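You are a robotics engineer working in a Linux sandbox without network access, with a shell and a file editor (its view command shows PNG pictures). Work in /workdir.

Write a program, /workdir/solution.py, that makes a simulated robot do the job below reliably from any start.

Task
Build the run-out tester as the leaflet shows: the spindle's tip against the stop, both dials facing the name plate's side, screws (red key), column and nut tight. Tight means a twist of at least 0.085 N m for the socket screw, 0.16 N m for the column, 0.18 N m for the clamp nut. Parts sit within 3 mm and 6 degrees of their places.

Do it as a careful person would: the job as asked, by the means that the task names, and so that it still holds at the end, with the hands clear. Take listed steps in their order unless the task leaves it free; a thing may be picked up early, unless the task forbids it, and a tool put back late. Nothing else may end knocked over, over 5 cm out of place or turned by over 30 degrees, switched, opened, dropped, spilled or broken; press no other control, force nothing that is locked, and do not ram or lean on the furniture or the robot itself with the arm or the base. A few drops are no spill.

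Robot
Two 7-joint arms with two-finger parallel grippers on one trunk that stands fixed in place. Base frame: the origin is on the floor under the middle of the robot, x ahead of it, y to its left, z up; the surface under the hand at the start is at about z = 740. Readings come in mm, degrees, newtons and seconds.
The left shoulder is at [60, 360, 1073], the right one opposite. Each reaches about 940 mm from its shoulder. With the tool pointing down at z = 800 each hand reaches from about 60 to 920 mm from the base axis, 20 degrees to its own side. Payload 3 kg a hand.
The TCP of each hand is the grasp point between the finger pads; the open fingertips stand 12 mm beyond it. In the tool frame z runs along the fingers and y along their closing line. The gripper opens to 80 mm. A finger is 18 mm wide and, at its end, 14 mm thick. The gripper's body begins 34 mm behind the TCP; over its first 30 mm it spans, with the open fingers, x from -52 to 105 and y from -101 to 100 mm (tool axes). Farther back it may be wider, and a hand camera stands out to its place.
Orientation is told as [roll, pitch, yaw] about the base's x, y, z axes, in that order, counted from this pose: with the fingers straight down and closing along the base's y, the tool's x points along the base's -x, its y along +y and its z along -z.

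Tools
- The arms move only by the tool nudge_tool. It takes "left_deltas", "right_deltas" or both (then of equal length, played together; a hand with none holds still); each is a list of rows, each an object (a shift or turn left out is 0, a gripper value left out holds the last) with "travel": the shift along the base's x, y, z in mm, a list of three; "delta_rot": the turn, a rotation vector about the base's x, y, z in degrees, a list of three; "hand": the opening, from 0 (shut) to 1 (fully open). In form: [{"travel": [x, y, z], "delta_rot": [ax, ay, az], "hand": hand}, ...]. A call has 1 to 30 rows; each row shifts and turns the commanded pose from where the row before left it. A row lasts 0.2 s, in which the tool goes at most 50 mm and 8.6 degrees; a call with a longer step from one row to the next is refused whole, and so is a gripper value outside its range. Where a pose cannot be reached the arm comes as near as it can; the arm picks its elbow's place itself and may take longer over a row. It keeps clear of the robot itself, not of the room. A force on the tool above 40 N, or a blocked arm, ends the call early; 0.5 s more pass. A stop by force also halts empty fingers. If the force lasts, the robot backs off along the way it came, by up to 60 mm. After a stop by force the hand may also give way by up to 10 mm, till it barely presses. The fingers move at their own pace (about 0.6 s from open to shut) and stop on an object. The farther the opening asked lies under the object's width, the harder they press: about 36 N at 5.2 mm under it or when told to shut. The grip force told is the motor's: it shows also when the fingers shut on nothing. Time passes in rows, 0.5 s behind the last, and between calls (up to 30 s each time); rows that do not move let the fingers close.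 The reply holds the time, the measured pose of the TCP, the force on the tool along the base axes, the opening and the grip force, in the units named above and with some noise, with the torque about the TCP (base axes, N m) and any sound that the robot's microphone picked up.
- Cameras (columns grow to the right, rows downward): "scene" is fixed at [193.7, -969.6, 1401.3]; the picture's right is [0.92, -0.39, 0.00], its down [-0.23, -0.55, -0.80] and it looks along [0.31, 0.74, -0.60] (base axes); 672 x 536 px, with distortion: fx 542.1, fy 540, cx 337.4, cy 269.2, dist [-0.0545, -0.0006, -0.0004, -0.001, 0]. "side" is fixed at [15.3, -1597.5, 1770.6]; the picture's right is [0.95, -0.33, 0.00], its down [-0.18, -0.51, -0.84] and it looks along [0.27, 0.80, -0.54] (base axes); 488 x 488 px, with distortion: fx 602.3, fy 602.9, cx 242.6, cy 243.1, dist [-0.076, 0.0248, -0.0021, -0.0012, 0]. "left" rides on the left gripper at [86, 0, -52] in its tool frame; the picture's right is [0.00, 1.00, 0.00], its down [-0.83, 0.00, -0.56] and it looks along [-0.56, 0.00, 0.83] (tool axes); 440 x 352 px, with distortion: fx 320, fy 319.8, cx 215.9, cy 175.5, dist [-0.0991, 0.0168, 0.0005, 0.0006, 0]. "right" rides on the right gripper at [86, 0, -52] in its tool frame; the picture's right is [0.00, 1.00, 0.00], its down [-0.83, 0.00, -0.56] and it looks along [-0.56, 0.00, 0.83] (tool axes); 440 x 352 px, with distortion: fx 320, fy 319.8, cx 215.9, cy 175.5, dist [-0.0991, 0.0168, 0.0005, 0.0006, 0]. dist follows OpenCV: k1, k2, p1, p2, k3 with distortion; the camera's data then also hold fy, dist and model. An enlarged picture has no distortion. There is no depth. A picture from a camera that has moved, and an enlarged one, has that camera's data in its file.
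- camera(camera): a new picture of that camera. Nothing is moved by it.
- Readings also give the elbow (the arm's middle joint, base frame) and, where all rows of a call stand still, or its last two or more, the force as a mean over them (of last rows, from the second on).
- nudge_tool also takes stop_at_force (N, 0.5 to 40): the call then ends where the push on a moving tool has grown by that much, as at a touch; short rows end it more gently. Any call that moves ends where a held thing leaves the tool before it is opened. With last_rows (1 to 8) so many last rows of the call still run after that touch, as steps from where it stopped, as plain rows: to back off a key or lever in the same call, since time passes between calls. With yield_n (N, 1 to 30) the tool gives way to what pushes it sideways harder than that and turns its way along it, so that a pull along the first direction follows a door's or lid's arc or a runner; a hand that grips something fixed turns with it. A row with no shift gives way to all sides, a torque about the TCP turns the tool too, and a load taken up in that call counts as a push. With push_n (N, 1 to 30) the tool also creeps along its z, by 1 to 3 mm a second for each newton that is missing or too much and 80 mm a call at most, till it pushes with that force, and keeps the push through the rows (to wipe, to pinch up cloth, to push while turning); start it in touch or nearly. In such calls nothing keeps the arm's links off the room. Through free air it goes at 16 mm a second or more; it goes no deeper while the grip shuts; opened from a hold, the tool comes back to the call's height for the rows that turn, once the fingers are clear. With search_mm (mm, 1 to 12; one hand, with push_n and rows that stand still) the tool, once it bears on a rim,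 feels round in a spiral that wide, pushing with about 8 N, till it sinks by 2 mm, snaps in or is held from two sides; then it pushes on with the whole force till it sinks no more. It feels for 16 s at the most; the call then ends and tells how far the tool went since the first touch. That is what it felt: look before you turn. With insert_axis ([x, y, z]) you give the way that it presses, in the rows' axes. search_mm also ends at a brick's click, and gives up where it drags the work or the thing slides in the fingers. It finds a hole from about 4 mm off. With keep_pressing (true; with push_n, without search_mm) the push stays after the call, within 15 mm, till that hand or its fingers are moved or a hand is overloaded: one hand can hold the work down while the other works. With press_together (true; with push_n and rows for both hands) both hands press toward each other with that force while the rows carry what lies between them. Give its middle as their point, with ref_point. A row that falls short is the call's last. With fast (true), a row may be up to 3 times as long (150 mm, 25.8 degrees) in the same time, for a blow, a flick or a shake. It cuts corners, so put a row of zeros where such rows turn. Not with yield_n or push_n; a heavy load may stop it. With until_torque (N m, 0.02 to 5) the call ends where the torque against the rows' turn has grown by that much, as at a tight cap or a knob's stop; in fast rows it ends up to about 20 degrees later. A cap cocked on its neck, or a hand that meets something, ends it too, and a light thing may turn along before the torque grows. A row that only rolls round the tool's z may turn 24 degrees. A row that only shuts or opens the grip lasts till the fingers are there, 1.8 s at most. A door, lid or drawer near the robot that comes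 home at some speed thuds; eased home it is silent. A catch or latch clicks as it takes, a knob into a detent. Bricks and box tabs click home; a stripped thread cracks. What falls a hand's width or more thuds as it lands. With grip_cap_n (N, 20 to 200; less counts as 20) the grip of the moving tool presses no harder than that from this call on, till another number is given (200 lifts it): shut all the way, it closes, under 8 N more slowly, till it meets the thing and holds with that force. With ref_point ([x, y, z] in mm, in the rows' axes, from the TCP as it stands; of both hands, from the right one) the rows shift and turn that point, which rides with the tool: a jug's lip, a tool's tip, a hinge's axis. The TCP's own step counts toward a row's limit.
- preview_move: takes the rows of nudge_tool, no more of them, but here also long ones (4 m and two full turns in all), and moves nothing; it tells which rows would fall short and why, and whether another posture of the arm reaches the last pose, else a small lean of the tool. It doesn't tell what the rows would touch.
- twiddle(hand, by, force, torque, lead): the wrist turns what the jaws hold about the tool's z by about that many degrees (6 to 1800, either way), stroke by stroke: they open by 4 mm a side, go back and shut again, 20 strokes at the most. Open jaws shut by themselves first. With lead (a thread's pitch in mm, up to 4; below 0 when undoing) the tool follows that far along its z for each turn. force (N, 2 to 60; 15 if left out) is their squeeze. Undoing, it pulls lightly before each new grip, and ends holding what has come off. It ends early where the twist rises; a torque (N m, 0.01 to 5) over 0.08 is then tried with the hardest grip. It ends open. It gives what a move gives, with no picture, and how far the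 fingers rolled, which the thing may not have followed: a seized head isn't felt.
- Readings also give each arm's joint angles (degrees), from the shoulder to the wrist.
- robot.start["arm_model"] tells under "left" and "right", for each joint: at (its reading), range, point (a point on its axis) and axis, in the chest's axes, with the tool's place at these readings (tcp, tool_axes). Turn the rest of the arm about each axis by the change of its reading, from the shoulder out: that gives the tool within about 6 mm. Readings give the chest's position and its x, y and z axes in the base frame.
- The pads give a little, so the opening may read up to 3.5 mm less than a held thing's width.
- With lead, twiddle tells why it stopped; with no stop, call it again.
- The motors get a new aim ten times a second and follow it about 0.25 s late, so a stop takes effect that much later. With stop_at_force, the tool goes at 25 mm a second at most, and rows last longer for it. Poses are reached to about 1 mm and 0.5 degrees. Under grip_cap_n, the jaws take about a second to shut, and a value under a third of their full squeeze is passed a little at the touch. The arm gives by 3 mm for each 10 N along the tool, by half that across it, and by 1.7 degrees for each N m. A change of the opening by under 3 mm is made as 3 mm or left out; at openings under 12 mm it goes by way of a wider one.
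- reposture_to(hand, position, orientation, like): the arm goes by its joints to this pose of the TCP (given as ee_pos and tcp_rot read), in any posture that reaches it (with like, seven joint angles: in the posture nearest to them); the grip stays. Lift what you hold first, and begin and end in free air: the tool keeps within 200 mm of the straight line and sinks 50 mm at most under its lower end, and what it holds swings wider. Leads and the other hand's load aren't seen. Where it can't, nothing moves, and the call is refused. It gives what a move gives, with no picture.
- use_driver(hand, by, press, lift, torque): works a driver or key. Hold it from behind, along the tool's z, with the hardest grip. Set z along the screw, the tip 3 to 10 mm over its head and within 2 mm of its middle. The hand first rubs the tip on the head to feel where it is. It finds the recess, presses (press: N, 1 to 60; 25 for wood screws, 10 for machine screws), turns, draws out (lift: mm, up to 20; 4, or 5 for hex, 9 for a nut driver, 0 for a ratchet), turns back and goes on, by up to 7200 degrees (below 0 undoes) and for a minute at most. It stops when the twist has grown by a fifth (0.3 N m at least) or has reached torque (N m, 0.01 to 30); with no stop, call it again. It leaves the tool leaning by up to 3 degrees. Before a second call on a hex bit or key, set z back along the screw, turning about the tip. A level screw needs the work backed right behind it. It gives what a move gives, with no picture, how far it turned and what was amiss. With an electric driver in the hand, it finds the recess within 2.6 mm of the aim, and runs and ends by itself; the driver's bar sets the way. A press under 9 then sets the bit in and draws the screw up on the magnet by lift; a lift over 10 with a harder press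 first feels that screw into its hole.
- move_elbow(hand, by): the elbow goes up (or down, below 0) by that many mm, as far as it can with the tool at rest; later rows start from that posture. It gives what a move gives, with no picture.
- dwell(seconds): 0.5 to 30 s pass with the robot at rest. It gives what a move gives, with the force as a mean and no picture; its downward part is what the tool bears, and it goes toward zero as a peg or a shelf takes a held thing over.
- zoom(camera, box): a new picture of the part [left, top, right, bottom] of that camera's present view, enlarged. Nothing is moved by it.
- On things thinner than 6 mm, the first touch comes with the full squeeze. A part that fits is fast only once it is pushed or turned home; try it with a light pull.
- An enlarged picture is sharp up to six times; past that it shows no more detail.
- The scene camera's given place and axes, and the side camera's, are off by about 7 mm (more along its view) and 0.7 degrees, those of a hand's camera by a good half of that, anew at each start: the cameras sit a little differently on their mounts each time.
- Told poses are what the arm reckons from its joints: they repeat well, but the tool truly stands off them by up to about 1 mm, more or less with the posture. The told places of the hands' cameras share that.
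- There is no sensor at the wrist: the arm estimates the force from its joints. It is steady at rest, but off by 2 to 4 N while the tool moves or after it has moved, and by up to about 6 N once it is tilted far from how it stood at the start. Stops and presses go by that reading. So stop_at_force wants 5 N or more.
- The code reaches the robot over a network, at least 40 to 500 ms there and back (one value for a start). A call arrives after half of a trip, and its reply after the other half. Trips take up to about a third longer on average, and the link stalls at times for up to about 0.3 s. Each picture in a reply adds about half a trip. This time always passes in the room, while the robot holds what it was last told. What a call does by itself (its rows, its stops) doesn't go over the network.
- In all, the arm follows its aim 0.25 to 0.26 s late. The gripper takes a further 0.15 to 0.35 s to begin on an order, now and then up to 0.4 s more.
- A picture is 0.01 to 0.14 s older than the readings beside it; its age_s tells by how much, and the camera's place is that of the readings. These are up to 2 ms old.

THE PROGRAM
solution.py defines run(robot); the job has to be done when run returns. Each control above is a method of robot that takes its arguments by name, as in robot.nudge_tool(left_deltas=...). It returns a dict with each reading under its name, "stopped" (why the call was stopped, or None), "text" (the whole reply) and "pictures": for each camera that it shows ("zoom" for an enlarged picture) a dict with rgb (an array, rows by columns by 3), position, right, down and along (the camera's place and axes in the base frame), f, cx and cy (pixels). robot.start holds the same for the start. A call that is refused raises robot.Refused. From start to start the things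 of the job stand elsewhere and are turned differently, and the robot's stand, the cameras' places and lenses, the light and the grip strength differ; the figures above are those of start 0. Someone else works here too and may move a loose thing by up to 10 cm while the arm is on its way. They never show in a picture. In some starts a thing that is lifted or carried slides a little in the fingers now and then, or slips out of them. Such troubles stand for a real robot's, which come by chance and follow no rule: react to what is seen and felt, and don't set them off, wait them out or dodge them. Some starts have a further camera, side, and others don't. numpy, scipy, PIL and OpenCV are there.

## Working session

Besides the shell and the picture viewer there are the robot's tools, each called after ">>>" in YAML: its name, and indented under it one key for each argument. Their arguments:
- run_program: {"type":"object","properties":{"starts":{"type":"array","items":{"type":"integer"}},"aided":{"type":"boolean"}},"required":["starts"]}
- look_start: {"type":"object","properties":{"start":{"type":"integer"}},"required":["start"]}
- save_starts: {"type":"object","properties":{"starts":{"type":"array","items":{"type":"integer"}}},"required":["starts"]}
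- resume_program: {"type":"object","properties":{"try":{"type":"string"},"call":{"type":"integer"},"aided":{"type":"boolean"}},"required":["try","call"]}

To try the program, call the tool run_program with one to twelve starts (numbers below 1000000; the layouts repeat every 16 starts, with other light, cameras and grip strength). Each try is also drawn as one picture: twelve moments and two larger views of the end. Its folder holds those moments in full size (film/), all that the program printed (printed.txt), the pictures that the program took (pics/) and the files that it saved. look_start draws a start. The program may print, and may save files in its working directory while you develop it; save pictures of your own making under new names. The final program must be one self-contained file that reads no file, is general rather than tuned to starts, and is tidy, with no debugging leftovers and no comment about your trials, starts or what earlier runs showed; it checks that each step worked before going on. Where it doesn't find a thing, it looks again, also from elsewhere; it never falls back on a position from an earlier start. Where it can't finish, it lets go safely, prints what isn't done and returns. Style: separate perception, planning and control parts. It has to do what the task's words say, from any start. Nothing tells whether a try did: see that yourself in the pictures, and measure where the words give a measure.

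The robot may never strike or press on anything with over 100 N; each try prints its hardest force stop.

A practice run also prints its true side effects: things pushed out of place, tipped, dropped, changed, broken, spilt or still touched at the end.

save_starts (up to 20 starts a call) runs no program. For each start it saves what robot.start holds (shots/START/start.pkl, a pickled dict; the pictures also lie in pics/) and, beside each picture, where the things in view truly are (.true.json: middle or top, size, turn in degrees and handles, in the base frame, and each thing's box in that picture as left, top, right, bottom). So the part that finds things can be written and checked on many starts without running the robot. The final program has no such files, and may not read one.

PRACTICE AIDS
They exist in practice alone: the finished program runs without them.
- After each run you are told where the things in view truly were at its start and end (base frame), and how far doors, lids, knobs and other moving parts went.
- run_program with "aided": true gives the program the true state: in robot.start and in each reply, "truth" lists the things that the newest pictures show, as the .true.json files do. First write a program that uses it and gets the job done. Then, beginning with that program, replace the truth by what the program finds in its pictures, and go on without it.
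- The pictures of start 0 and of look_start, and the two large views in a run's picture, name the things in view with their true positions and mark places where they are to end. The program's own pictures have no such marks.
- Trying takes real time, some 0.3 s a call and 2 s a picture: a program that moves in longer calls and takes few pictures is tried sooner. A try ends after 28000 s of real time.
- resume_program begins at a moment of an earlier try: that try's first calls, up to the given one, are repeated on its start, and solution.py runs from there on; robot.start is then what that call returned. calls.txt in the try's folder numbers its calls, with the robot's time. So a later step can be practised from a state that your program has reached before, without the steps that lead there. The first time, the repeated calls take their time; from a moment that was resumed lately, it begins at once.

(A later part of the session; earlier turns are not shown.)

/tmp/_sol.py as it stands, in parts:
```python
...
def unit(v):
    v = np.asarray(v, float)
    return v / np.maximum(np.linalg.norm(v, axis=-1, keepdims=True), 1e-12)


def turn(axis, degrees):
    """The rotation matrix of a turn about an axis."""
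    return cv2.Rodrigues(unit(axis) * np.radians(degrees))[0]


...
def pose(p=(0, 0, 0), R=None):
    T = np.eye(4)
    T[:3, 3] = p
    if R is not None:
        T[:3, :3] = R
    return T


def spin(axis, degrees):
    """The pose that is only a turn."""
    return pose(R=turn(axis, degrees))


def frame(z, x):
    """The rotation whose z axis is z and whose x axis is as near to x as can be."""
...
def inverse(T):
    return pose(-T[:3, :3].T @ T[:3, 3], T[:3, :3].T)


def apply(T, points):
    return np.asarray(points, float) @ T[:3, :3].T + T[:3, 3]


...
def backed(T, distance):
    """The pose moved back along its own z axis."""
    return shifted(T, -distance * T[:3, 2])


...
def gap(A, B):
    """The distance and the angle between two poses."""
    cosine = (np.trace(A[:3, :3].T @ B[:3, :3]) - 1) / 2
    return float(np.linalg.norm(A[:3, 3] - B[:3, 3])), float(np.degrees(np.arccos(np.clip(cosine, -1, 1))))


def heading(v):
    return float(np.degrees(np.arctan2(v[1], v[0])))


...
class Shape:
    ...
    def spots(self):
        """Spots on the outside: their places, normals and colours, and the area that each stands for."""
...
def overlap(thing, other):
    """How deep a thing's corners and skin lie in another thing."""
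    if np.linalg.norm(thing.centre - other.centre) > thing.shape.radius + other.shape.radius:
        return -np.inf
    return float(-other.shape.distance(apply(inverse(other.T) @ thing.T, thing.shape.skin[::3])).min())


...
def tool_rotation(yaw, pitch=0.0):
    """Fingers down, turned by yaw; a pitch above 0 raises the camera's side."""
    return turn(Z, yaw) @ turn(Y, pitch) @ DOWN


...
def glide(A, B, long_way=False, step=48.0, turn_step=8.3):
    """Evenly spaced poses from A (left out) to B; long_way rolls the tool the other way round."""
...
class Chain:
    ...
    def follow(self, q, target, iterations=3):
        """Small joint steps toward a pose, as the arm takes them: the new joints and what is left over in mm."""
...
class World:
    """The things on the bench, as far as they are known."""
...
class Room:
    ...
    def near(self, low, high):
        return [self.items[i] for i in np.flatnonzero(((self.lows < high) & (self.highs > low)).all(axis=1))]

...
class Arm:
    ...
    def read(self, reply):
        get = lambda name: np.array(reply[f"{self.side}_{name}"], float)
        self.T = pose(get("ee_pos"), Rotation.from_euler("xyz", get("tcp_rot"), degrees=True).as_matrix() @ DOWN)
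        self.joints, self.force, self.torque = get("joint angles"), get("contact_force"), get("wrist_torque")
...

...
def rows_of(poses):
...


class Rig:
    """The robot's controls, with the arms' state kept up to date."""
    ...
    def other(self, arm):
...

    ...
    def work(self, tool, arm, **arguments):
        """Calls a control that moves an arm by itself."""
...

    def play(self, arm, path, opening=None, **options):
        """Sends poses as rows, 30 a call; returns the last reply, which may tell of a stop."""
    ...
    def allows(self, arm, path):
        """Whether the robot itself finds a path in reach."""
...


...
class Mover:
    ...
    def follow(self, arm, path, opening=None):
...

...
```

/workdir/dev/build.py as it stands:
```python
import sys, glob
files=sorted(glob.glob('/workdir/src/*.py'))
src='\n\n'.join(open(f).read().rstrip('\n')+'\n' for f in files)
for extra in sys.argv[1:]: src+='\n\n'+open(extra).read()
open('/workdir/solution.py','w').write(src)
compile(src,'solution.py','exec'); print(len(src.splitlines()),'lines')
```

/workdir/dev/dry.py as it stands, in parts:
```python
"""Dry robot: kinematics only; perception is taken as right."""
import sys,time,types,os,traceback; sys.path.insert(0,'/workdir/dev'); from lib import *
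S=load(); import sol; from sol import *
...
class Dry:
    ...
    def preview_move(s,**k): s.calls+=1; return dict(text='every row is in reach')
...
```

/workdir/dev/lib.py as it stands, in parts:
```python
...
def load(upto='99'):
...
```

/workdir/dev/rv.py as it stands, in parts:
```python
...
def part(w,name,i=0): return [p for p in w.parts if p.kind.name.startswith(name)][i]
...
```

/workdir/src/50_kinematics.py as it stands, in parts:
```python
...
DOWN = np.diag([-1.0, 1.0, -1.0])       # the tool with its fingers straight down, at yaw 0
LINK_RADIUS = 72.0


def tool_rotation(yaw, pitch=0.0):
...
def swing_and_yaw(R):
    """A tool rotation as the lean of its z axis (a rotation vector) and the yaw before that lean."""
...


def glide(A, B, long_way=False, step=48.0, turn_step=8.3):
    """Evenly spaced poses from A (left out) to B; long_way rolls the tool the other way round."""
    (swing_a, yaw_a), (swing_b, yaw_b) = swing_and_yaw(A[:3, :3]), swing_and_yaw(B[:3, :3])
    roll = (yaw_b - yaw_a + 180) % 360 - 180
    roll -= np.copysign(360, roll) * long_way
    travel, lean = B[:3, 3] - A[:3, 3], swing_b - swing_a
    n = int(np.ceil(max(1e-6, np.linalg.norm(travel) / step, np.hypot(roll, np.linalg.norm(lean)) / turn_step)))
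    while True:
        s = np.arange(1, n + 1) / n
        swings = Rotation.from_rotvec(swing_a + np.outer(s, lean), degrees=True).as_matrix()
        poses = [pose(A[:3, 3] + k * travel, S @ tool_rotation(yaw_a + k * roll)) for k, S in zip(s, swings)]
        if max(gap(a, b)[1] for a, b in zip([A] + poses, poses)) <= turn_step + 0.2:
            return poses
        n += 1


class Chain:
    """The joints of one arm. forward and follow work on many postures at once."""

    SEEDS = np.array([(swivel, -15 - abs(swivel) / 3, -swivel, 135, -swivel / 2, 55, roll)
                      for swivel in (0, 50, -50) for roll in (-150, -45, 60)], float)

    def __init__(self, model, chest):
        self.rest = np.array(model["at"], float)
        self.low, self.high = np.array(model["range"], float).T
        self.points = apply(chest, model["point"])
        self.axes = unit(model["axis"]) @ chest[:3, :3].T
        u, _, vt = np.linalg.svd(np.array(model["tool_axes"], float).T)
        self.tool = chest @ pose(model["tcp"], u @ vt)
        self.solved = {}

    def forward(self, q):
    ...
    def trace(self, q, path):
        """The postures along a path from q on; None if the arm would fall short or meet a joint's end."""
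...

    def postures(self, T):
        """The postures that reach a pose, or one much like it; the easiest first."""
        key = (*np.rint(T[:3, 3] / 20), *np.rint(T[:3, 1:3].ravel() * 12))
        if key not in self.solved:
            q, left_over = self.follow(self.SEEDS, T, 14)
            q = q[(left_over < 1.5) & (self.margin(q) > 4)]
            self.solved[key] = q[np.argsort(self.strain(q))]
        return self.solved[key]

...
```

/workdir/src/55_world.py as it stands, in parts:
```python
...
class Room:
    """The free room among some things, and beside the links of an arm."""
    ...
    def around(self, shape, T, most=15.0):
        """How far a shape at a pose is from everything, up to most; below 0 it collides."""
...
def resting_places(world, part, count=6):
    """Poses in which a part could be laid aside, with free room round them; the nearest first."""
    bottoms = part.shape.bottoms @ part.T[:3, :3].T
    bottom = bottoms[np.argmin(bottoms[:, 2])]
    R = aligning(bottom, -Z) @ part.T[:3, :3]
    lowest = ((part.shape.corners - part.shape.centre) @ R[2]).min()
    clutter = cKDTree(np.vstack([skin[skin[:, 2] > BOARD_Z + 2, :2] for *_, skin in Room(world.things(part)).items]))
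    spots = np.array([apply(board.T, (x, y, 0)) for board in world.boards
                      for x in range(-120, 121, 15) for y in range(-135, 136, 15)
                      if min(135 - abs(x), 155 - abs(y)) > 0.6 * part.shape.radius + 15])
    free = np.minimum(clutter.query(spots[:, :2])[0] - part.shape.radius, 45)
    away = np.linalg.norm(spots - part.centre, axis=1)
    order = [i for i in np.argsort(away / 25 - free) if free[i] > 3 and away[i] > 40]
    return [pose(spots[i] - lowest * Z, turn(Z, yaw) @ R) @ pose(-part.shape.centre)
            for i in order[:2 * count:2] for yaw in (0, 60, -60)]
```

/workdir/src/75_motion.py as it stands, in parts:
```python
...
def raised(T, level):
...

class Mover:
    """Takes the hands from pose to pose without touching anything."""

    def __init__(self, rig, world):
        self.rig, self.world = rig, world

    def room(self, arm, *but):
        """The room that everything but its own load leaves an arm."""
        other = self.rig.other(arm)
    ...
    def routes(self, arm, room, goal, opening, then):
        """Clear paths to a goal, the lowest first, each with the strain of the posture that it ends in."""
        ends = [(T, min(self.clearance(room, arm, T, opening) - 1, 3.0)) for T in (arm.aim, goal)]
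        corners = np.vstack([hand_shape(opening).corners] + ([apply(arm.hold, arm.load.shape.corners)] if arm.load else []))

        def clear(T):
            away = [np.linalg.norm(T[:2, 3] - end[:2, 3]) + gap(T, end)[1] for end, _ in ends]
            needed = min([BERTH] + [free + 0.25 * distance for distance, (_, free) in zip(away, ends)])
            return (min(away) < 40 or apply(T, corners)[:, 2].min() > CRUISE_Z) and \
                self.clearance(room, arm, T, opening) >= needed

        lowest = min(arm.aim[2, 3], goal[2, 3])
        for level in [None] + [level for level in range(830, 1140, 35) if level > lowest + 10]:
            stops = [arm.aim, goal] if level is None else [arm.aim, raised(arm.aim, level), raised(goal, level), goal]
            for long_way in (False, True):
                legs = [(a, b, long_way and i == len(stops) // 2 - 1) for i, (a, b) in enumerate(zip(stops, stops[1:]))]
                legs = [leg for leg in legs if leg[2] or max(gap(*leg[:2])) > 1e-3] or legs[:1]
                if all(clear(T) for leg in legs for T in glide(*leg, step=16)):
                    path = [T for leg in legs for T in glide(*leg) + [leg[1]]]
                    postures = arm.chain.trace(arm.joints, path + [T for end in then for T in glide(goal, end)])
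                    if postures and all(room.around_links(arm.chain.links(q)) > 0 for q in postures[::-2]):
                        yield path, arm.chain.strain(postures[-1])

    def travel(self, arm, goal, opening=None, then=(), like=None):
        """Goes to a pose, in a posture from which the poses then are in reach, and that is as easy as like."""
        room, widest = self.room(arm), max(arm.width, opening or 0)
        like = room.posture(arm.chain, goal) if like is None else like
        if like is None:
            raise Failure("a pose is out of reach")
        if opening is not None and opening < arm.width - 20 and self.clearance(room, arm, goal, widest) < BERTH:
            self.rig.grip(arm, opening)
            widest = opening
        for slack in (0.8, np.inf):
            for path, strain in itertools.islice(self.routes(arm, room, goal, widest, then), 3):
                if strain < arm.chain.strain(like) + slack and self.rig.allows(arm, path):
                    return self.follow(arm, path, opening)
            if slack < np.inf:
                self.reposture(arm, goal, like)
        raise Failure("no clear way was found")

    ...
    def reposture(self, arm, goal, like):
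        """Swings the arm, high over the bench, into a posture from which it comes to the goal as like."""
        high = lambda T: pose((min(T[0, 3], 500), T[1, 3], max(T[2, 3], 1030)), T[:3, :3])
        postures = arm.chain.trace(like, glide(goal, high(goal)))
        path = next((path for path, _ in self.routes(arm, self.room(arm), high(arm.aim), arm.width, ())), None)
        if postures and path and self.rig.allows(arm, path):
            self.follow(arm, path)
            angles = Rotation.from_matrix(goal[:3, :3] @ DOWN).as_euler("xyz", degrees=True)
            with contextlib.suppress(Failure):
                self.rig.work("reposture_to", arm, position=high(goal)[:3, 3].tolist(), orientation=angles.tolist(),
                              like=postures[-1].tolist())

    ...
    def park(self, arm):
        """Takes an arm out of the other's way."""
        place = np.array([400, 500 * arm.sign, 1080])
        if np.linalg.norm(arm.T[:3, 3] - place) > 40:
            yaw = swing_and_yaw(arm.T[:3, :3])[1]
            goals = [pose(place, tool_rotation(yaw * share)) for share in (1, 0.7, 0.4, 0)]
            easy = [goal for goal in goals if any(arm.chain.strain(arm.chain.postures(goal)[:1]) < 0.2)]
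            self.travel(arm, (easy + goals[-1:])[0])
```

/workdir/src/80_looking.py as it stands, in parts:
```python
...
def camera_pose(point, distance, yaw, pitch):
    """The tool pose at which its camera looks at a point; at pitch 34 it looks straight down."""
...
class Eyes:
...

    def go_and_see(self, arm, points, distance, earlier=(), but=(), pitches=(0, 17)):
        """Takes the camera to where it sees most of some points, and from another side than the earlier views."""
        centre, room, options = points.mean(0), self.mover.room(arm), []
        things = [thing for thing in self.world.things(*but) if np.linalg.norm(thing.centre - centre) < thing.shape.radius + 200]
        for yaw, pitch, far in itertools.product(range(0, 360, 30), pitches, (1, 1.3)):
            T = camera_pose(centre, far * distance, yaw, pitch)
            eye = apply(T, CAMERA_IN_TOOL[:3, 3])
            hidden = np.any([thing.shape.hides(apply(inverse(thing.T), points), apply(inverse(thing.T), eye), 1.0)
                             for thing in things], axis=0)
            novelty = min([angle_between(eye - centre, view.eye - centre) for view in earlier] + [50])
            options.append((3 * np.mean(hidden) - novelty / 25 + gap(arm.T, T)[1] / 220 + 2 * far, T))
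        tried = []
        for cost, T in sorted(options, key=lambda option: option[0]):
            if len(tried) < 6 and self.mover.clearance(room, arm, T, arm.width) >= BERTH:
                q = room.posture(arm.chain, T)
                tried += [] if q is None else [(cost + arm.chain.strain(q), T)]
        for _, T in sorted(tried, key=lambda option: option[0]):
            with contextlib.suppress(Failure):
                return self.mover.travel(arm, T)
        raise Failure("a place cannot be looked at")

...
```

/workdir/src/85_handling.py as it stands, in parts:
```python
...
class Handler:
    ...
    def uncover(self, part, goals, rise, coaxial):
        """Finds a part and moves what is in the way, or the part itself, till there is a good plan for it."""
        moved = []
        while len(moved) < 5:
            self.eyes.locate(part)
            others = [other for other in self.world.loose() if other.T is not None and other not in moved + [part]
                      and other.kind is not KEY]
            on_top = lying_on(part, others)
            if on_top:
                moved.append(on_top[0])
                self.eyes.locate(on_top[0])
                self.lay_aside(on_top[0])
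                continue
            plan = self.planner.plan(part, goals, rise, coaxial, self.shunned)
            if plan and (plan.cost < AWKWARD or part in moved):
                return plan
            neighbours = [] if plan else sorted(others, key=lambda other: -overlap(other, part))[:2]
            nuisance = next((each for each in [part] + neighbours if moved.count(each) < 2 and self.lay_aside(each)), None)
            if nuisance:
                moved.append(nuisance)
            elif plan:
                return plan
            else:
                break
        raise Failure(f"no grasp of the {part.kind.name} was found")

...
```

View /tmp/m.png

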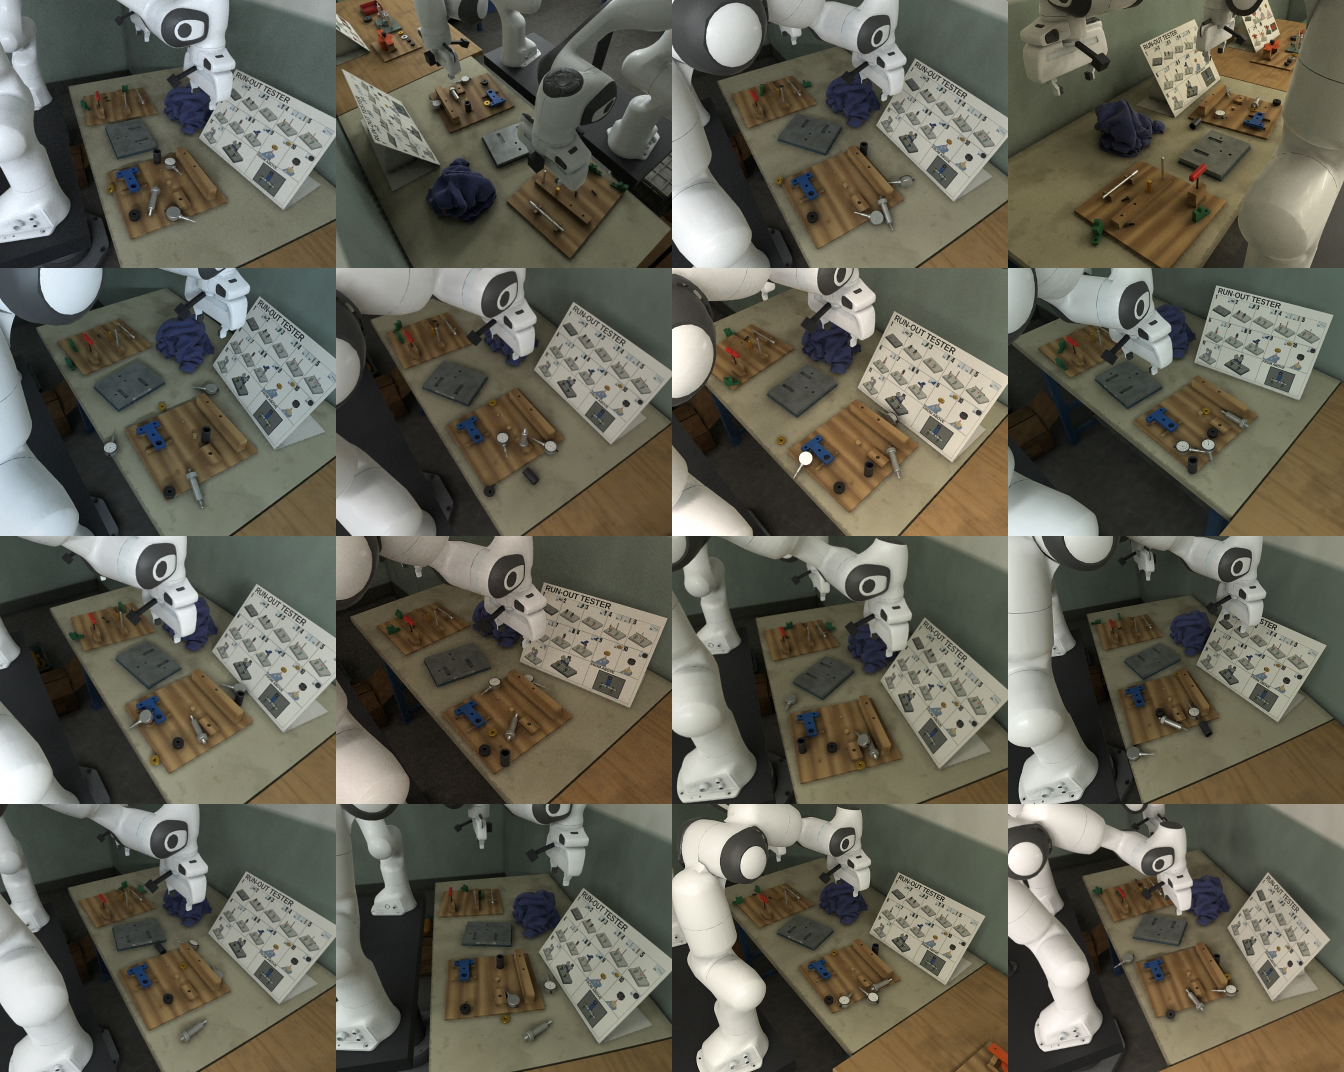

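```bash
cd /workdir && cat > dev/x_near.py <<'E'
def run(robot):
    rig,world=Rig(robot),World(); arm,other=rig.arms; data=[]
    def lean(yaw,toward,deg): return turn(np.cross(-Z,toward),deg)@tool_rotation(yaw)
    def test(T,long_way=False):
        up=backed(T,110); path=glide(arm.aim,up,long_way,step=60,turn_step=12)+glide(up,T,step=30)
        path=path[::-1][::len(path)//31+1][::-1]
        pv=rig.robot.preview_move(left_deltas=rows_of([arm.aim]+path))['text']
        q=arm.joints
        for P in path: (q,),(lo,)=arm.chain.follow(q[None],P,5)
        data.append((T,q,lo,pv))
        return '.' if 'every row' in pv else 'B' if 'body' in pv else 'O' if 'other' in pv.split('short by')[0] else 'j' if 'joint' in pv.split('short by')[0] else '?'
    rig.play(other,glide(other.aim,pose((350,-480,1250),tool_rotation(0)))); print(other.joints.round())
    rig.play(arm,glide(arm.aim,pose((470,360,950),tool_rotation(0))))
    for deg in (0,15,30,45):
        print('lean',deg,' '.join(f'r{r}:'+''.join(test(pose((60+r,360,760),lean(yaw,-X,deg)),yaw>180) for yaw in (-90,-45,0,45,90,135,179,200)) for r in range(180,341,20) if 260-3*deg<=r<=340-2*deg),flush=True)
    rig.play(arm,glide(arm.aim,pose((480,0,1000),tool_rotation(-40))))
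    for deg in (0,20,40):
        for x in (250,330,410):
            print('cross',deg,x,' '.join(f'y{y}:'+''.join(test(pose((x,y,760),lean(yaw,unit((x-60,y-360,0)),deg))) for yaw in (-160,-70,20,110)) for y in (-150,-250,-350,-450,-550)),flush=True)
    pickle.dump(data,open('near.pkl','wb'))
    R=tool_rotation(0); rig.play(arm,glide(arm.aim,pose((470,360,950),R))); print(arm.joints.round())
    rig.play(arm,glide(arm.aim,pose((340,360,880),R))); rig.play(arm,glide(arm.aim,pose((470,360,950),R))); print(arm.joints.round(),_T[0])
    r=rig.work('move_elbow',arm,by=200); print(arm.joints.round(),_T[0],r['text'][-200:])
    rig.play(arm,glide(arm.aim,pose((340,360,880),R))); rig.play(arm,glide(arm.aim,pose((470,360,950),R))); print(arm.joints.round(),_T[0])
    r=rig.work('reposture_to',arm,position=[470,360,950],orientation=[0,0,0],like=[0,-12,0,153,0,40,0]); print(arm.joints.round(),_T[0],r['text'][-200:])
    r=rig.work('reposture_to',arm,position=[350,480,1250],orientation=[0,0,170],like=[20,-50,0,130,0,90,-150]); print(arm.joints.round(),_T[0],r['text'][-200:])
E
python dev/build.py dev/debug.py dev/x_near.py
```

```text
2566 lines
```

>>> run_program:
  starts: [7]

```text
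start 7: the program ran to its end; ended at 106 s after 351 calls; force stops 0; side effects: none; picture: runs/013_start7/film.png
truly, at the start (base frame, mm): tester base middle [579.0, 47.0, 751.0], turned -95.0 degrees; vee block middle [465.0, 305.0, 767.0], turned 2.0 degrees; vee block middle [530.0, 408.0, 767.0], turned -58.0 degrees; end stop middle [639.0, 333.0, 782.0], turned -93.0 degrees; guide rod middle [636.0, 273.0, 800.0], turned -93.0 degrees; test spindle middle [725.0, 354.0, 770.0], turned 43.0 degrees; height sleeve middle [456.0, -370.0, 775.0], turned -82.0 degrees; gauge arm middle [524.0, -193.0, 766.0], turned 178.0 degrees; thrust washer middle [657.0, -258.0, 754.0], turned 22.0 degrees; dial indicator middle [500.0, -321.0, 759.0], turned 31.0 degrees; dial indicator middle [532.0, -370.0, 759.0], turned -39.0 degrees; socket screw middle [588.0, 428.0, 754.0], turned -165.0 degrees; column middle [688.0, -348.0, 761.0], turned 155.0 degrees; clamp nut middle [591.0, -334.0, 760.0], turned 111.0 degrees; red tee key middle [521.0, 279.0, 806.0], turned -93.0 degrees; vee board middle [616.0, 360.0, 770.0], turned -93.0 degrees
truly, at the end (base frame, mm): tester base middle [579.0, 47.0, 751.0], turned -95.0 degrees; vee block middle [465.0, 305.0, 767.0], turned 2.0 degrees; vee block middle [530.0, 408.0, 767.0], turned -58.0 degrees; end stop middle [639.0, 333.0, 782.0], turned -93.0 degrees; guide rod middle [636.0, 273.0, 800.0], turned -93.0 degrees; test spindle middle [725.0, 354.0, 770.0], turned 43.0 degrees; height sleeve middle [456.0, -370.0, 775.0], turned -82.0 degrees; gauge arm middle [524.0, -193.0, 766.0], turned 178.0 degrees; thrust washer middle [657.0, -258.0, 754.0], turned 22.0 degrees; dial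 indicator middle [500.0, -321.0, 759.0], turned 31.0 degrees; dial indicator middle [532.0, -370.0, 759.0], turned -39.0 degrees; socket screw middle [588.0, 428.0, 754.0], turned -165.0 degrees; column middle [688.0, -348.0, 761.0], turned 155.0 degrees; clamp nut middle [591.0, -334.0, 760.0], turned 111.0 degrees
[  6. -46. -18. 131. -12.  94.  -8.]
lean 0 r260:......jj r280:......jj r300:......jj r320:......jj r340:......jj
lean 15 r220:......jj r240:......jj r260:......jj r280:......jj r300:......jj
lean 30 r180:......jj r200:......jj r220:......jj r240:......jj r260:......jj r280:......jj
lean 45 r180:......jj r200:......jj r220:......jj r240:......jj
cross 0 250 y-150:...B y-250:...O y-350:.BBO y-450:OOOO y-550:???j
cross 0 330 y-150:...j y-250:...j y-350:...j y-450:???j y-550:???j
cross 0 410 y-150:...j y-250:...j y-350:...j y-450:???j y-550:???j
cross 20 250 y-150:.... y-250:...j y-350:.BBO y-450:...O y-550:OOOO
cross 20 330 y-150:.... y-250:...j y-350:...O y-450:...j y-550:???j
cross 20 410 y-150:.... y-250:...j y-350:...j y-450:???j y-550:???j
cross 40 250 y-150:.... y-250:.... y-350:.BBB y-450:.OOO y-550:BBOO
cross 40 330 y-150:.... y-250:.... y-350:.... y-450:...O y-550:???O
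cross 40 410 y-150:.... y-250:.... y-350:.... y-450:...j y-550:???j
[  2. -12.  -2. 152.  -1.  40.   0.]
[-77. -51.  77. 148.  58.  64. -41.] 90.3
[-14. -13.  15. 152.   5.  40.  -4.] 92.8 t_joint angles: [5.9, -46.2, -17.6, 130.5, -12.6, 94.1, -7.4]
right_elbow: [-110.1, -402.9, 1349.0]
chest position: [-0.1, -0.1, 1072.9]
chest axes: [[1.0, 0.0, 0.0], [0.0, 1.0, 0.0], [0.0, 0.0, 1.0]]
[-76. -48.  77. 148.  55.  61. -40.] 97.7
[ -0. -12.   0. 153.   0.  39.   0.] 100.8 t_joint angles: [5.9, -46.2, -17.6, 130.5, -12.6, 94.1, -7.4]
right_elbow: [-110.0, -403.0, 1347.9]
chest position: [-0.0, -0.1, 1072.9]
chest axes: [[1.0, 0.0, 0.0], [0.0, 1.0, 0.0], [0.0, 0.0, 1.0]]
[  38.  -58.  -32.  129.  -28.  103. -178.] 105.8  angles: [5.9, -46.2, -17.5, 130.5, -12.6, 94.1, -7.4]
right_elbow: [-110.2, -403.0, 1348.8]
chest position: [-0.1, -0.1, 1072.9]
chest axes: [[1.0, 0.0, -0.0001], [0.0, 1.0, 0.0], [0.0001, 0.0, 1.0]]
```

```bash
cd /workdir && python - <<'E'
import pickle,numpy as np
d=pickle.load(open('runs/013_start7/near.pkl','rb'))
for i in [2,6,7,10,38,42,82,86,90,130,131]:
    T,q,lo,pv=d[i]; print(i,T[:3,3].round(),T[:3,2].round(2),q.round().tolist(),round(lo),pv[:330])
seen=set()
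for i,(T,q,lo,pv) in enumerate(d[160:]):
    if 'every row' not in pv:
        k=pv.split(':',2)[-1][:25]
        import re
        k=re.sub(r'\d+','',pv[:170].split('(')[1][:60])
        if k not in seen: seen.add(k); print(i,T[:3,3].round(),T[:3,2].round(2),q.round().tolist(),round(lo),pv[:330])
print([ (T[:2,3].round().tolist(),round(lo),q.round().tolist()) for T,q,lo,pv in d[160:] if 'every row' in pv and (lo>2 or q[3]<45)][:12])
E
```

```text
2 [320. 360. 760.] [ 0.  0. -1.] [9.0, 15.0, -15.0, 174.0, -23.0, -10.0, 17.0] 12 every row is in reach
6 [320. 360. 760.] [ 0.  0. -1.] [-79.0, -51.0, 115.0, 166.0, 103.0, 47.0, 117.0] 0 left hand would fall short: row 15, 16, 17, 18, 19 (row 15: joint 2, 4, 7 at its end (1 is at the shoulder); short by 9.0 mm and 9.0 degrees; another posture of the arm reaches the last pose)
7 [320. 360. 760.] [ 0.  0. -1.] [-139.0, -18.0, 161.0, 163.0, 99.0, 6.0, 119.0] 23 left hand would fall short: row 15, 16, 17, 18, 19, 20, 21 (row 15: joint 2, 7 at its end (1 is at the shoulder); short by 5.0 mm and 6.0 degrees; another posture of the arm reaches the last pose)
10 [340. 360. 760.] [ 0.  0. -1.] [-1.0, 14.0, 1.0, 173.0, 2.0, -7.0, -2.0] 0 every row is in reach
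38 [400. 360. 760.] [ 0.  0. -1.] [-89.0, -58.0, 113.0, 155.0, 96.0, 51.0, 119.0] 5 left hand would fall short: row 15, 16, 17, 18, 19 (row 15: joint 2, 7 at its end (1 is at the shoulder); short by 4.0 mm and 7.0 degrees; another posture of the arm reaches the last pose)
42 [280. 360. 760.] [-0.26  0.   -0.97] [3.0, 9.0, -2.0, 174.0, 3.0, 11.0, -2.0] 7 every row is in reach
82 [240. 360. 760.] [-0.5   0.   -0.87] [3.0, 10.0, -3.0, 172.0, 2.0, 28.0, -1.0] 0 every row is in reach
86 [240. 360. 760.] [-0.5   0.   -0.87] [-63.0, -98.0, 115.0, 164.0, 92.0, 110.0, 119.0] 36 left hand would fall short: row 17, 18, 19, 20 (row 17: joint 2, 7 at its end (1 is at the shoulder); short by 20.0 mm and 2.0 degrees; another posture of the arm reaches the last pose)
90 [260. 360. 760.] [-0.5   0.   -0.87] [3.0, 11.0, -3.0, 168.0, 1.0, 30.0, -1.0] 0 every row is in reach
130 [240. 360. 760.] [-0.71  0.   -0.71] [3.0, 17.0, -3.0, 161.0, 1.0, 46.0, -1.0] 0 every row is in reach
131 [240. 360. 760.] [-0.71  0.   -0.71] [1.0, 17.0, -0.0, 161.0, 0.0, 46.0, 45.0] 0 every row is in reach
3 [ 250. -150.  760.] [ 0.  0. -1.] [140.0, 80.0, -72.0, 119.0, 90.0, 69.0, 119.0] 69 left hand would fall short: row 12, 13, 14, 15, 16, 17 (row 12: the arm would meet the robot's body; short by 7.0 mm and 4.0 degrees; another posture of the arm reaches the last pose)
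7 [ 250. -250.  760.] [ 0.  0. -1.] [132.0, 87.0, -75.0, 99.0, 90.0, 75.0, 119.0] 124 left hand would fall short: row 12, 13, 14, 15, 16, 17 (row 12: the arm would meet the other arm; short by 24.0 mm and 10.0 degrees; another posture of the arm reaches the last pose)
9 [ 250. -350.  760.] [ 0.  0. -1.] [59.0, 61.0, 22.0, 75.0, -25.0, 49.0, 17.0] 0 left hand would fall short: row 11, 12 (row 11: the arm would meet the robot's body; short by 19.0 mm and 0.0 degrees; no clear posture reaches the last pose from here; it does with the tool turned by [-5.0, 14.0, 0.0] degrees about the base axes)
13 [ 250. -450.  760.] [ 0.  0. -1.] [74.0, 81.0, 8.0, 31.0, -8.0, 67.0, 9.0] 31 left hand would fall short: row 9, 10, 11, 12, 13 (row 9: the arm would meet the other arm; short by 45.0 mm and 3.0 degrees; no clear posture reaches the last pose from here)
16 [ 250. -550.  760.] [ 0.  0. -1.] [76.0, 85.0, 10.0, 20.0, -11.0, 74.0, -79.0] 127 left hand would fall short: row 9, 10, 11, 12, 13, 14, 15 (row 9: the arm is stretched; short by 47.0 mm and 9.0 degrees; no clear posture reaches the last pose from here)
19 [ 250. -550.  760.] [ 0.  0. -1.] [94.0, 98.0, -85.0, 26.0, 86.0, 74.0, 119.0] 334 left hand would fall short: row 10, 11, 12, 13, 14, 15, 16, 17 (row 10: joint 7 at its end (1 is at the shoulder); short by 42.0 mm and 11.0 degrees; no clear posture reaches the last pose from here)
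33 [ 330. -450.  760.] [ 0.  0. -1.] [68.0, 76.0, 8.0, 39.0, -9.0, 64.0, 4.0] 56 left hand would fall short: row 8, 9, 10, 11, 12, 13 (row 8: the arm is stretched; short by 6.0 mm and 0.0 degrees; no clear posture reaches the last pose from here)
52 [ 410. -450.  760.] [ 0.  0. -1.] [66.0, 82.0, 1.0, 28.0, -1.0, 67.0, -93.0] 74 left hand would fall short: row 9, 10, 11, 12, 13, 14 (row 9: the arm is stretched; short by 47.0 mm and 12.0 degrees; no clear posture reaches the last pose from here)
70 [ 250. -350.  760.] [ 0.09 -0.33 -0.94] [68.0, 53.0, 6.0, 94.0, -15.0, 14.0, 106.0] 0 left hand would fall short: row 9, 10, 11 (row 9: the arm would meet the robot's body; short by 3.0 mm and 0.0 degrees; no clear posture reaches the last pose from here; it does with the tool turned by [-5.0, 13.0, -5.0] degrees about the base axes)
116 [ 410. -550.  760.] [ 0.12 -0.32 -0.94] [64.0, 78.0, 10.0, 39.0, -12.0, 42.0, -87.0] 121 left hand would fall short: row 10, 11, 12, 13, 14, 15 (row 10: the arm is stretched; short by 42.0 mm and 10.0 degrees; no clear posture reaches the last pose from here)
[([410.0, -350.0], 0, [52.0, 78.0, 29.0, 43.0, -31.0, 65.0, -87.0]), ([410.0, -350.0], 0, [55.0, 76.0, 20.0, 43.0, -21.0, 63.0, 0.0]), ([410.0, -350.0], 0, [59.0, 75.0, 10.0, 44.0, -11.0, 62.0, 87.0]), ([330.0, -450.0], 0, [61.0, 84.0, 28.0, 36.0, -35.0, 44.0, -79.0]), ([330.0, -450.0], 0, [64.0, 83.0, 18.0, 37.0, -23.0, 42.0, 8.0]), ([330.0, -450.0], 0, [68.0, 81.0, 8.0, 38.0, -10.0, 41.0, 95.0]), ([250.0, -150.0], 58, [69.0, 42.0, 0.0, 140.0, 0.0, -33.0, -91.0]), ([250.0, -150.0], 58, [69.0, 42.0, 0.0, 140.0, 0.0, -33.0, -1.0]), ([250.0, -150.0], 58, [69.0, 42.0, 0.0, 140.0, 0.0, -33.0, 89.0]), ([250.0, -150.0], 119, [25.0, 59.0, 50.0, 137.0, 30.0, -33.0, 119.0]), ([250.0, -250.0], 35, [41.0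, 60.0, 43.0, 116.0, 40.0, -33.0, 119.0]), ([330.0, -150.0], 30, [62.0, 44.0, 0.0, 134.0, 0.0, -33.0, -98.0])]
```

```bash
cd /workdir && cat > /tmp/e.py <<'E'
import sys; sys.path.insert(0,'/workdir/dev'); from edit import sub
import re
s=open('src/50_kinematics.py').read()
a=s.index('def glide'); b=s.index('class Chain')
s=s[:a]+'''def glide(A, B, long_way=False, pivot=None, step=48.0, turn_step=8.3):
    """Evenly spaced poses from A (left out) to B: straight, or round the upright axis through pivot.

    long_way rolls the tool the other way round."""
    arc = 0.0 if pivot is None else heading(B[:3, 3] - pivot) - heading(A[:3, 3] - pivot)
    swung = lambda T, angle: pose(pivot) @ spin(Z, angle) @ pose(-pivot) @ T if angle else T
    B = swung(B, -arc)
    (swing_a, yaw_a), (swing_b, yaw_b) = swing_and_yaw(A[:3, :3]), swing_and_yaw(B[:3, :3])
    roll = (yaw_b - yaw_a + 180) % 360 - 180
    roll -= np.copysign(360, roll) * long_way
    travel, lean = B[:3, 3] - A[:3, 3], swing_b - swing_a
    n = int(np.ceil(max(1e-6, np.linalg.norm(travel) / step, np.hypot(roll + arc, np.linalg.norm(lean)) / turn_step)))
    while True:
        s = np.arange(1, n + 1) / n
        swings = Rotation.from_rotvec(swing_a + np.outer(s, lean), degrees=True).as_matrix()
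        poses = [swung(pose(A[:3, 3] + k * travel, S @ tool_rotation(yaw_a + k * roll)), k * arc) for k, S in zip(s, swings)]
        excess = np.max(np.array([gap(a, b) for a, b in zip([A] + poses, poses)]) / (step, turn_step))
        if excess < 1.02:
            return poses
        n = int(np.ceil(n * excess))


'''+s[b:]
open('src/50_kinematics.py','w').write(s)
sub('src/50_kinematics.py',
('''LINK_RADIUS = 72.0
''','''LINK_RADIUS = 72.0
FOLDED = 230.0      # the wrist's distance from the shoulder when the elbow is all but shut
'''),
('''        self.solved = {}
''','''        self.shoulder, self.wrist = self.points[1], apply(inverse(self.tool), self.points[5])
        self.solved = {}
'''),
('''    def postures(self, T):
        """The postures that reach a pose, or one much like it; the easiest first."""
''','''    def cramped(self, T):
        """Whether the elbow would have to shut too far at a pose, or on the way up from it."""
        flange = apply(T, self.wrist[2] * Z)
        wrist = flange + np.hypot(*self.wrist[:2]) * frame(T[:3, 2], self.shoulder - flange)[:, 0]
        away = wrist - self.shoulder
        return np.linalg.norm([*away[:2], max(away[2], 0)]) < FOLDED

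    def postures(self, T):
        """The postures that reach a pose, or one much like it; the easiest first."""
        if self.cramped(T):
            return self.SEEDS[:0]
'''))
sub('src/55_world.py',
('''    free = np.minimum(clutter''','''    spots = spots[spots[:, 0] > 400]
    free = np.minimum(clutter'''))
sub('src/75_motion.py',
('''            for long_way in (False, True):
                legs = [(a, b, long_way and i == len(stops) // 2 - 1) for i, (a, b) in enumerate(zip(stops, stops[1:]))]
                legs = [leg for leg in legs if leg[2] or max(gap(*leg[:2])) > 1e-3] or legs[:1]
                if all(clear(T) for leg in legs for T in glide(*leg, step=16)):
                    path = [T for leg in legs for T in glide(*leg) + [leg[1]]]
                    postures = arm.chain.trace(arm.joints, path + [T for end in then for T in glide(goal, end)])
''','''            for pivot, long_way in itertools.product((arm.chain.shoulder, None), (False, True)):
                legs = [(a, b, long_way and i == len(stops) // 2 - 1, pivot) for i, (a, b) in enumerate(zip(stops, stops[1:]))]
                legs = [leg for leg in legs if leg[2] or max(gap(*leg[:2])) > 1e-3] or legs[:1]
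                if all(clear(T) for leg in legs for T in glide(*leg, step=16)):
                    path = [T for leg in legs for T in glide(*leg) + [leg[1]]]
                    postures = arm.chain.trace(arm.joints, path + onward(goal, then))
'''),
('''class Mover:''','''def onward(T, poses):
    """The straight path from T through some poses."""
    return [P for a, b in zip([T, *poses], poses) for P in glide(a, b)]


class Mover:'''),
('''and self.rig.allows(arm, path):
                    return''','''and self.rig.allows(arm, path + onward(goal, then)):
                    return'''),
('''        high = lambda T: pose((min(T[0, 3], 500), T[1, 3], max(T[2, 3], 1030)), T[:3, :3])
        postures = arm.chain.trace(like, glide(goal, high(goal)))
''','''        def high(T):
            return pose(arm.chain.shoulder + 420 * X, turn(Z, -heading(T[:3, 3] - arm.chain.shoulder)) @ T[:3, :3])

        over = raised(goal, 930)
        postures = arm.chain.trace(like, glide(goal, over) + glide(over, high(goal), pivot=arm.chain.shoulder))
'''),
('''Rotation.from_matrix(goal[:3, :3] @ DOWN)''','''Rotation.from_matrix(high(goal)[:3, :3] @ DOWN)'''),
('''np.array([400, 500 * arm.sign, 1080])''','''np.array([370, 480 * arm.sign, 1240])'''),
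('''range(830, 1140, 35) if level > lowest + 10]''','''(830, 865, 900, 935, 970, 1020, 1070, 1120) if level > lowest + 10]'''),
)
sub('src/80_looking.py',
('''pitches=(0, 17)):''','''pitches=(0, 17, -20, -35)):'''),
('''gap(arm.T, T)[1] / 220 + 2 * far, T))''','''gap(arm.T, T)[1] / 220 + 2 * far - min(pitch, 0) / 25, T))'''),
('''            T = camera_pose(centre, far * distance, yaw, pitch)
''','''            T = camera_pose(centre, far * distance, yaw, pitch)
            if arm.chain.cramped(T):
                continue
'''))
sub('src/85_handling.py',
('''key=lambda other: -overlap(other, part))[:2]''','''key=lambda other: Room([other]).around(part.shape, part.T, 100))[:2]'''))
E
python /tmp/e.py; grep -n "def overlap" -A8 src/*.py; grep -n "glide(" src/*.py | grep -v "^src/50\|^src/75"; export OMP_NUM_THREADS=1; python dev/t_fix.py 7 | tail -3; time dev/par.sh dev/dry.py 0 1 2 3
```

```text
src/40_search.py:349:def overlap(thing, other):
src/40_search.py-350-    """How deep a thing's corners and skin lie in another thing."""
src/40_search.py-351-    if np.linalg.norm(thing.centre - other.centre) > thing.shape.radius + other.shape.radius:
src/40_search.py-352-        return -np.inf
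src/40_search.py-353-    return float(-other.shape.distance(apply(inverse(other.T) @ thing.T, thing.shape.skin[::3])).min())
src/40_search.py-354-
src/40_search.py-355-
src/40_search.py-356-def stowed(thing, fixture):
src/40_search.py-357-    """Whether a thing stands upright over a fixture, so that it may be in a hole or on a peg."""
src/70_control.py:87:                arm.aim = min((T for a, b in zip(poses, poses[1:]) for T in [a] + glide(a, b, step=0.2, turn_step=0.5)),
== layout 0
   plan socket screw tilt82 6s 7.8 l w6 o18 lean8 c0.6 | r w10 o22 lean0 c0.0 HO lean52
   plan washer tilt39 3s 6.1 l w28 o40 lean39 c1.7 | l w28 o40 lean0 c0.1
   plan clamp nut tilt0 9s None
   aside clamp nut 2s 1.6 r w32 o44 lean30 c0.8 | r w32 o44 lean30 c0.6
   plan dial tilt91 2s 7.1 r w8 o20 lean12 c0.6 | l w18 o30 lean0 c0.0 HO lean52
   sim 665s calls 362 pics 58 repost 3 cpu 50
== layout 1
   plan socket screw tilt82 4s 15.0 r w10 o22 lean22 c1.5 | r w10 o22 lean60 c9.4
   aside socket screw 2s 6.9 r w10 o22 lean7 c1.3 | r w10 o22 lean8 c0.5
   plan column tilt95 10s None
   aside column 0s None
   aside gauge arm 0s None
   aside washer 5s 6.1 r w24 o36 lean0 c0.3 | r w24 o36 lean4 c0.2 rough
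   plan column tilt95 4s None
   aside column 0s None
   aside gauge arm 0s None
   aside dial 0s 2.2 r w8 o20 lean16 c0.2 | r w8 o20 lean15 c0.1
   plan column tilt95 4s None
   aside column 0s None
   aside gauge arm 0s None
   aside dial 0s None
   FAIL column: no grasp of the column was found @bring>fetch>uncover
   plan column tilt95 4s None
   aside column 0s None
   aside gauge arm 0s None
   aside washer 1s 2.0 r w28 o40 lean0 c0.0 | r w28 o40 lean0 c0.2
   plan column tilt95 4s None
   aside column 0s None
   aside gauge arm 0s None
   aside dial 0s None
   FAIL column: no grasp of the column was found @bring>fetch>uncover
   plan column tilt95 4s None
   aside column 0s None
   aside gauge arm 0s None
   aside washer 1s 2.0 r w28 o40 lean0 c0.2 | r w28 o40 lean0 c0.0
   plan column tilt95 4s None
   aside column 0s None
   aside gauge arm 0s None
   aside dial 0s None
   FAIL column: no grasp of the column was found @bring>fetch>uncover
   sim 732s calls 399 pics 68 repost 6 cpu 75
== layout 2
   plan vee block tilt90 3s 6.7 l w53 o65 lean15 c0.1 | r w14 o26 lean0 c0.0 HO lean58
   plan socket screw tilt75 12s 10.4 l w6 o10 lean0 c2.7 | r w10 o22 lean15 c0.5 HO lean52
   aside socket screw 2s 2.1 l w10 o22 lean0 c0.0 | l w10 o22 lean8 c0.1
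   plan socket screw tilt82 3s 9.7 l w10 o22 lean22 c1.2 | l w10 o22 lean60 c6.7
   FAIL socket screw: no clear way was found @bring>fetch>pick>travel
   plan socket screw tilt82 2s 9.7 l w10 o22 lean22 c1.2 | l w10 o22 lean60 c6.7
   aside socket screw 0s 1.3 l w10 o22 lean8 c0.3 | l w10 o22 lean8 c0.1
   plan socket screw tilt82 2s 10.3 l w10 o17 lean22 c1.9 | l w10 o22 lean60 c6.7
   plan socket screw tilt88 3s None
   aside socket screw 5s None
   aside gauge arm 0s None
   aside end stop 1s 0.5 l w12 o24 lean0 c0.5 | l w12 o24 lean0 c0.0
   plan socket screw tilt88 2s None
   aside socket screw 4s None
   aside gauge arm 0s None
   aside washer 6s 4.3 l w28 o40 lean22 c0.6 | l w28 o40 lean15 c0.3
   plan socket screw tilt88 2s None
   aside socket screw 4s None
   aside gauge arm 0s None
   aside dial 0s None
   FAIL socket screw: no grasp of the socket screw was found @bring>fetch>uncover
   plan socket screw tilt88 2s None
   aside socket screw 4s None
   aside gauge arm 0s None
   aside end stop 0s 0.0 l w12 o24 lean0 c0.0 | l w12 o24 lean0 c0.0
   plan socket screw tilt88 2s None
   aside socket screw 4s None
   aside gauge arm 0s None
   aside washer 1s 1.8 r w28 o40 lean0 c0.0 | r w28 o40 lean0 c0.0
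   plan socket screw tilt88 2s None
   aside socket screw 4s None
   aside gauge arm 0s None
   aside dial 0s None
   FAIL socket screw: no grasp of the socket screw was found @bring>fetch>uncover
   plan socket screw tilt88 2s None
   aside socket screw 5s None
   aside gauge arm 0s None
   aside end stop 0s 0.0 l w12 o24 lean0 c0.0 | l w12 o24 lean0 c0.0
   plan socket screw tilt88 2s None
   aside socket screw 4s None
   aside gauge arm 0s None
   aside washer 1s 1.8 r w28 o40 lean0 c0.0 | r w28 o40 lean0 c0.0
   plan socket screw tilt88 2s None
   aside socket screw 4s None
   aside gauge arm 0s None
   aside dial 0s None
   FAIL socket screw: no grasp of the socket screw was found @bring>fetch>uncover
   plan column tilt104 7s 6.2 r w29 o41 lean1 c0.0 | l w18 o30 lean0 c0.0 HO lean58
   sim 807s calls 471 pics 76 repost 6 cpu 121
== layout 3
   FAIL vee block: no clear way was found @bring>travel
   FAIL vee block: no clear way was found @bring>travel
   FAIL vee block: no clear way was found @bring>travel
   plan socket screw tilt82 3s 7.3 l w6 o18 lean8 c0.1 | r w10 o22 lean0 c0.0 HO lean52
   plan socket screw tilt78 3s None
   aside socket screw 5s 5.8 l w20 o32 lean0 c0.6 | l w20 o32 lean9 c0.1 rough
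   plan clamp nut tilt0 8s None
   aside clamp nut 2s 1.5 r w32 o44 lean30 c0.7 | r w32 o44 lean30 c0.5
   plan dial tilt88 2s 7.9 r w41 o53 lean21 c1.3 | l w18 o30 lean0 c0.0 HO lean58
   sim 691s calls 389 pics 58 repost 8 cpu 58Traceback (most recent call last):
  File "/workdir/dev/t_fix.py", line 30, in <module>
    t0=time.time(); d,cams,V=views_of(n); F=fixtures(V,cams); t1=time.time()
                                            ~~~~~~~~^^^^^^^^
  File "/workdir/dev/t_fix.py", line 12, in fixtures
    F.append(Thing(kind,find_fixture(kind,V[:2],z,yaws,F)))
                        ~~~~~~~~~~~~^^^^^^^^^^^^^^^^^^^^^
  File "/tmp/_sol.py", line 912, in find_fixture
    free = np.all([np.hypot(x - other.T[0, 3], y - other.T[1, 3]) > 150 for other in taken], axis=0)
                                ~~~~~~~^^^^^^
TypeError: 'Thing' object is not subscriptable

real	3m0.393s
user	5m4.131s
sys	0m0.479s
```

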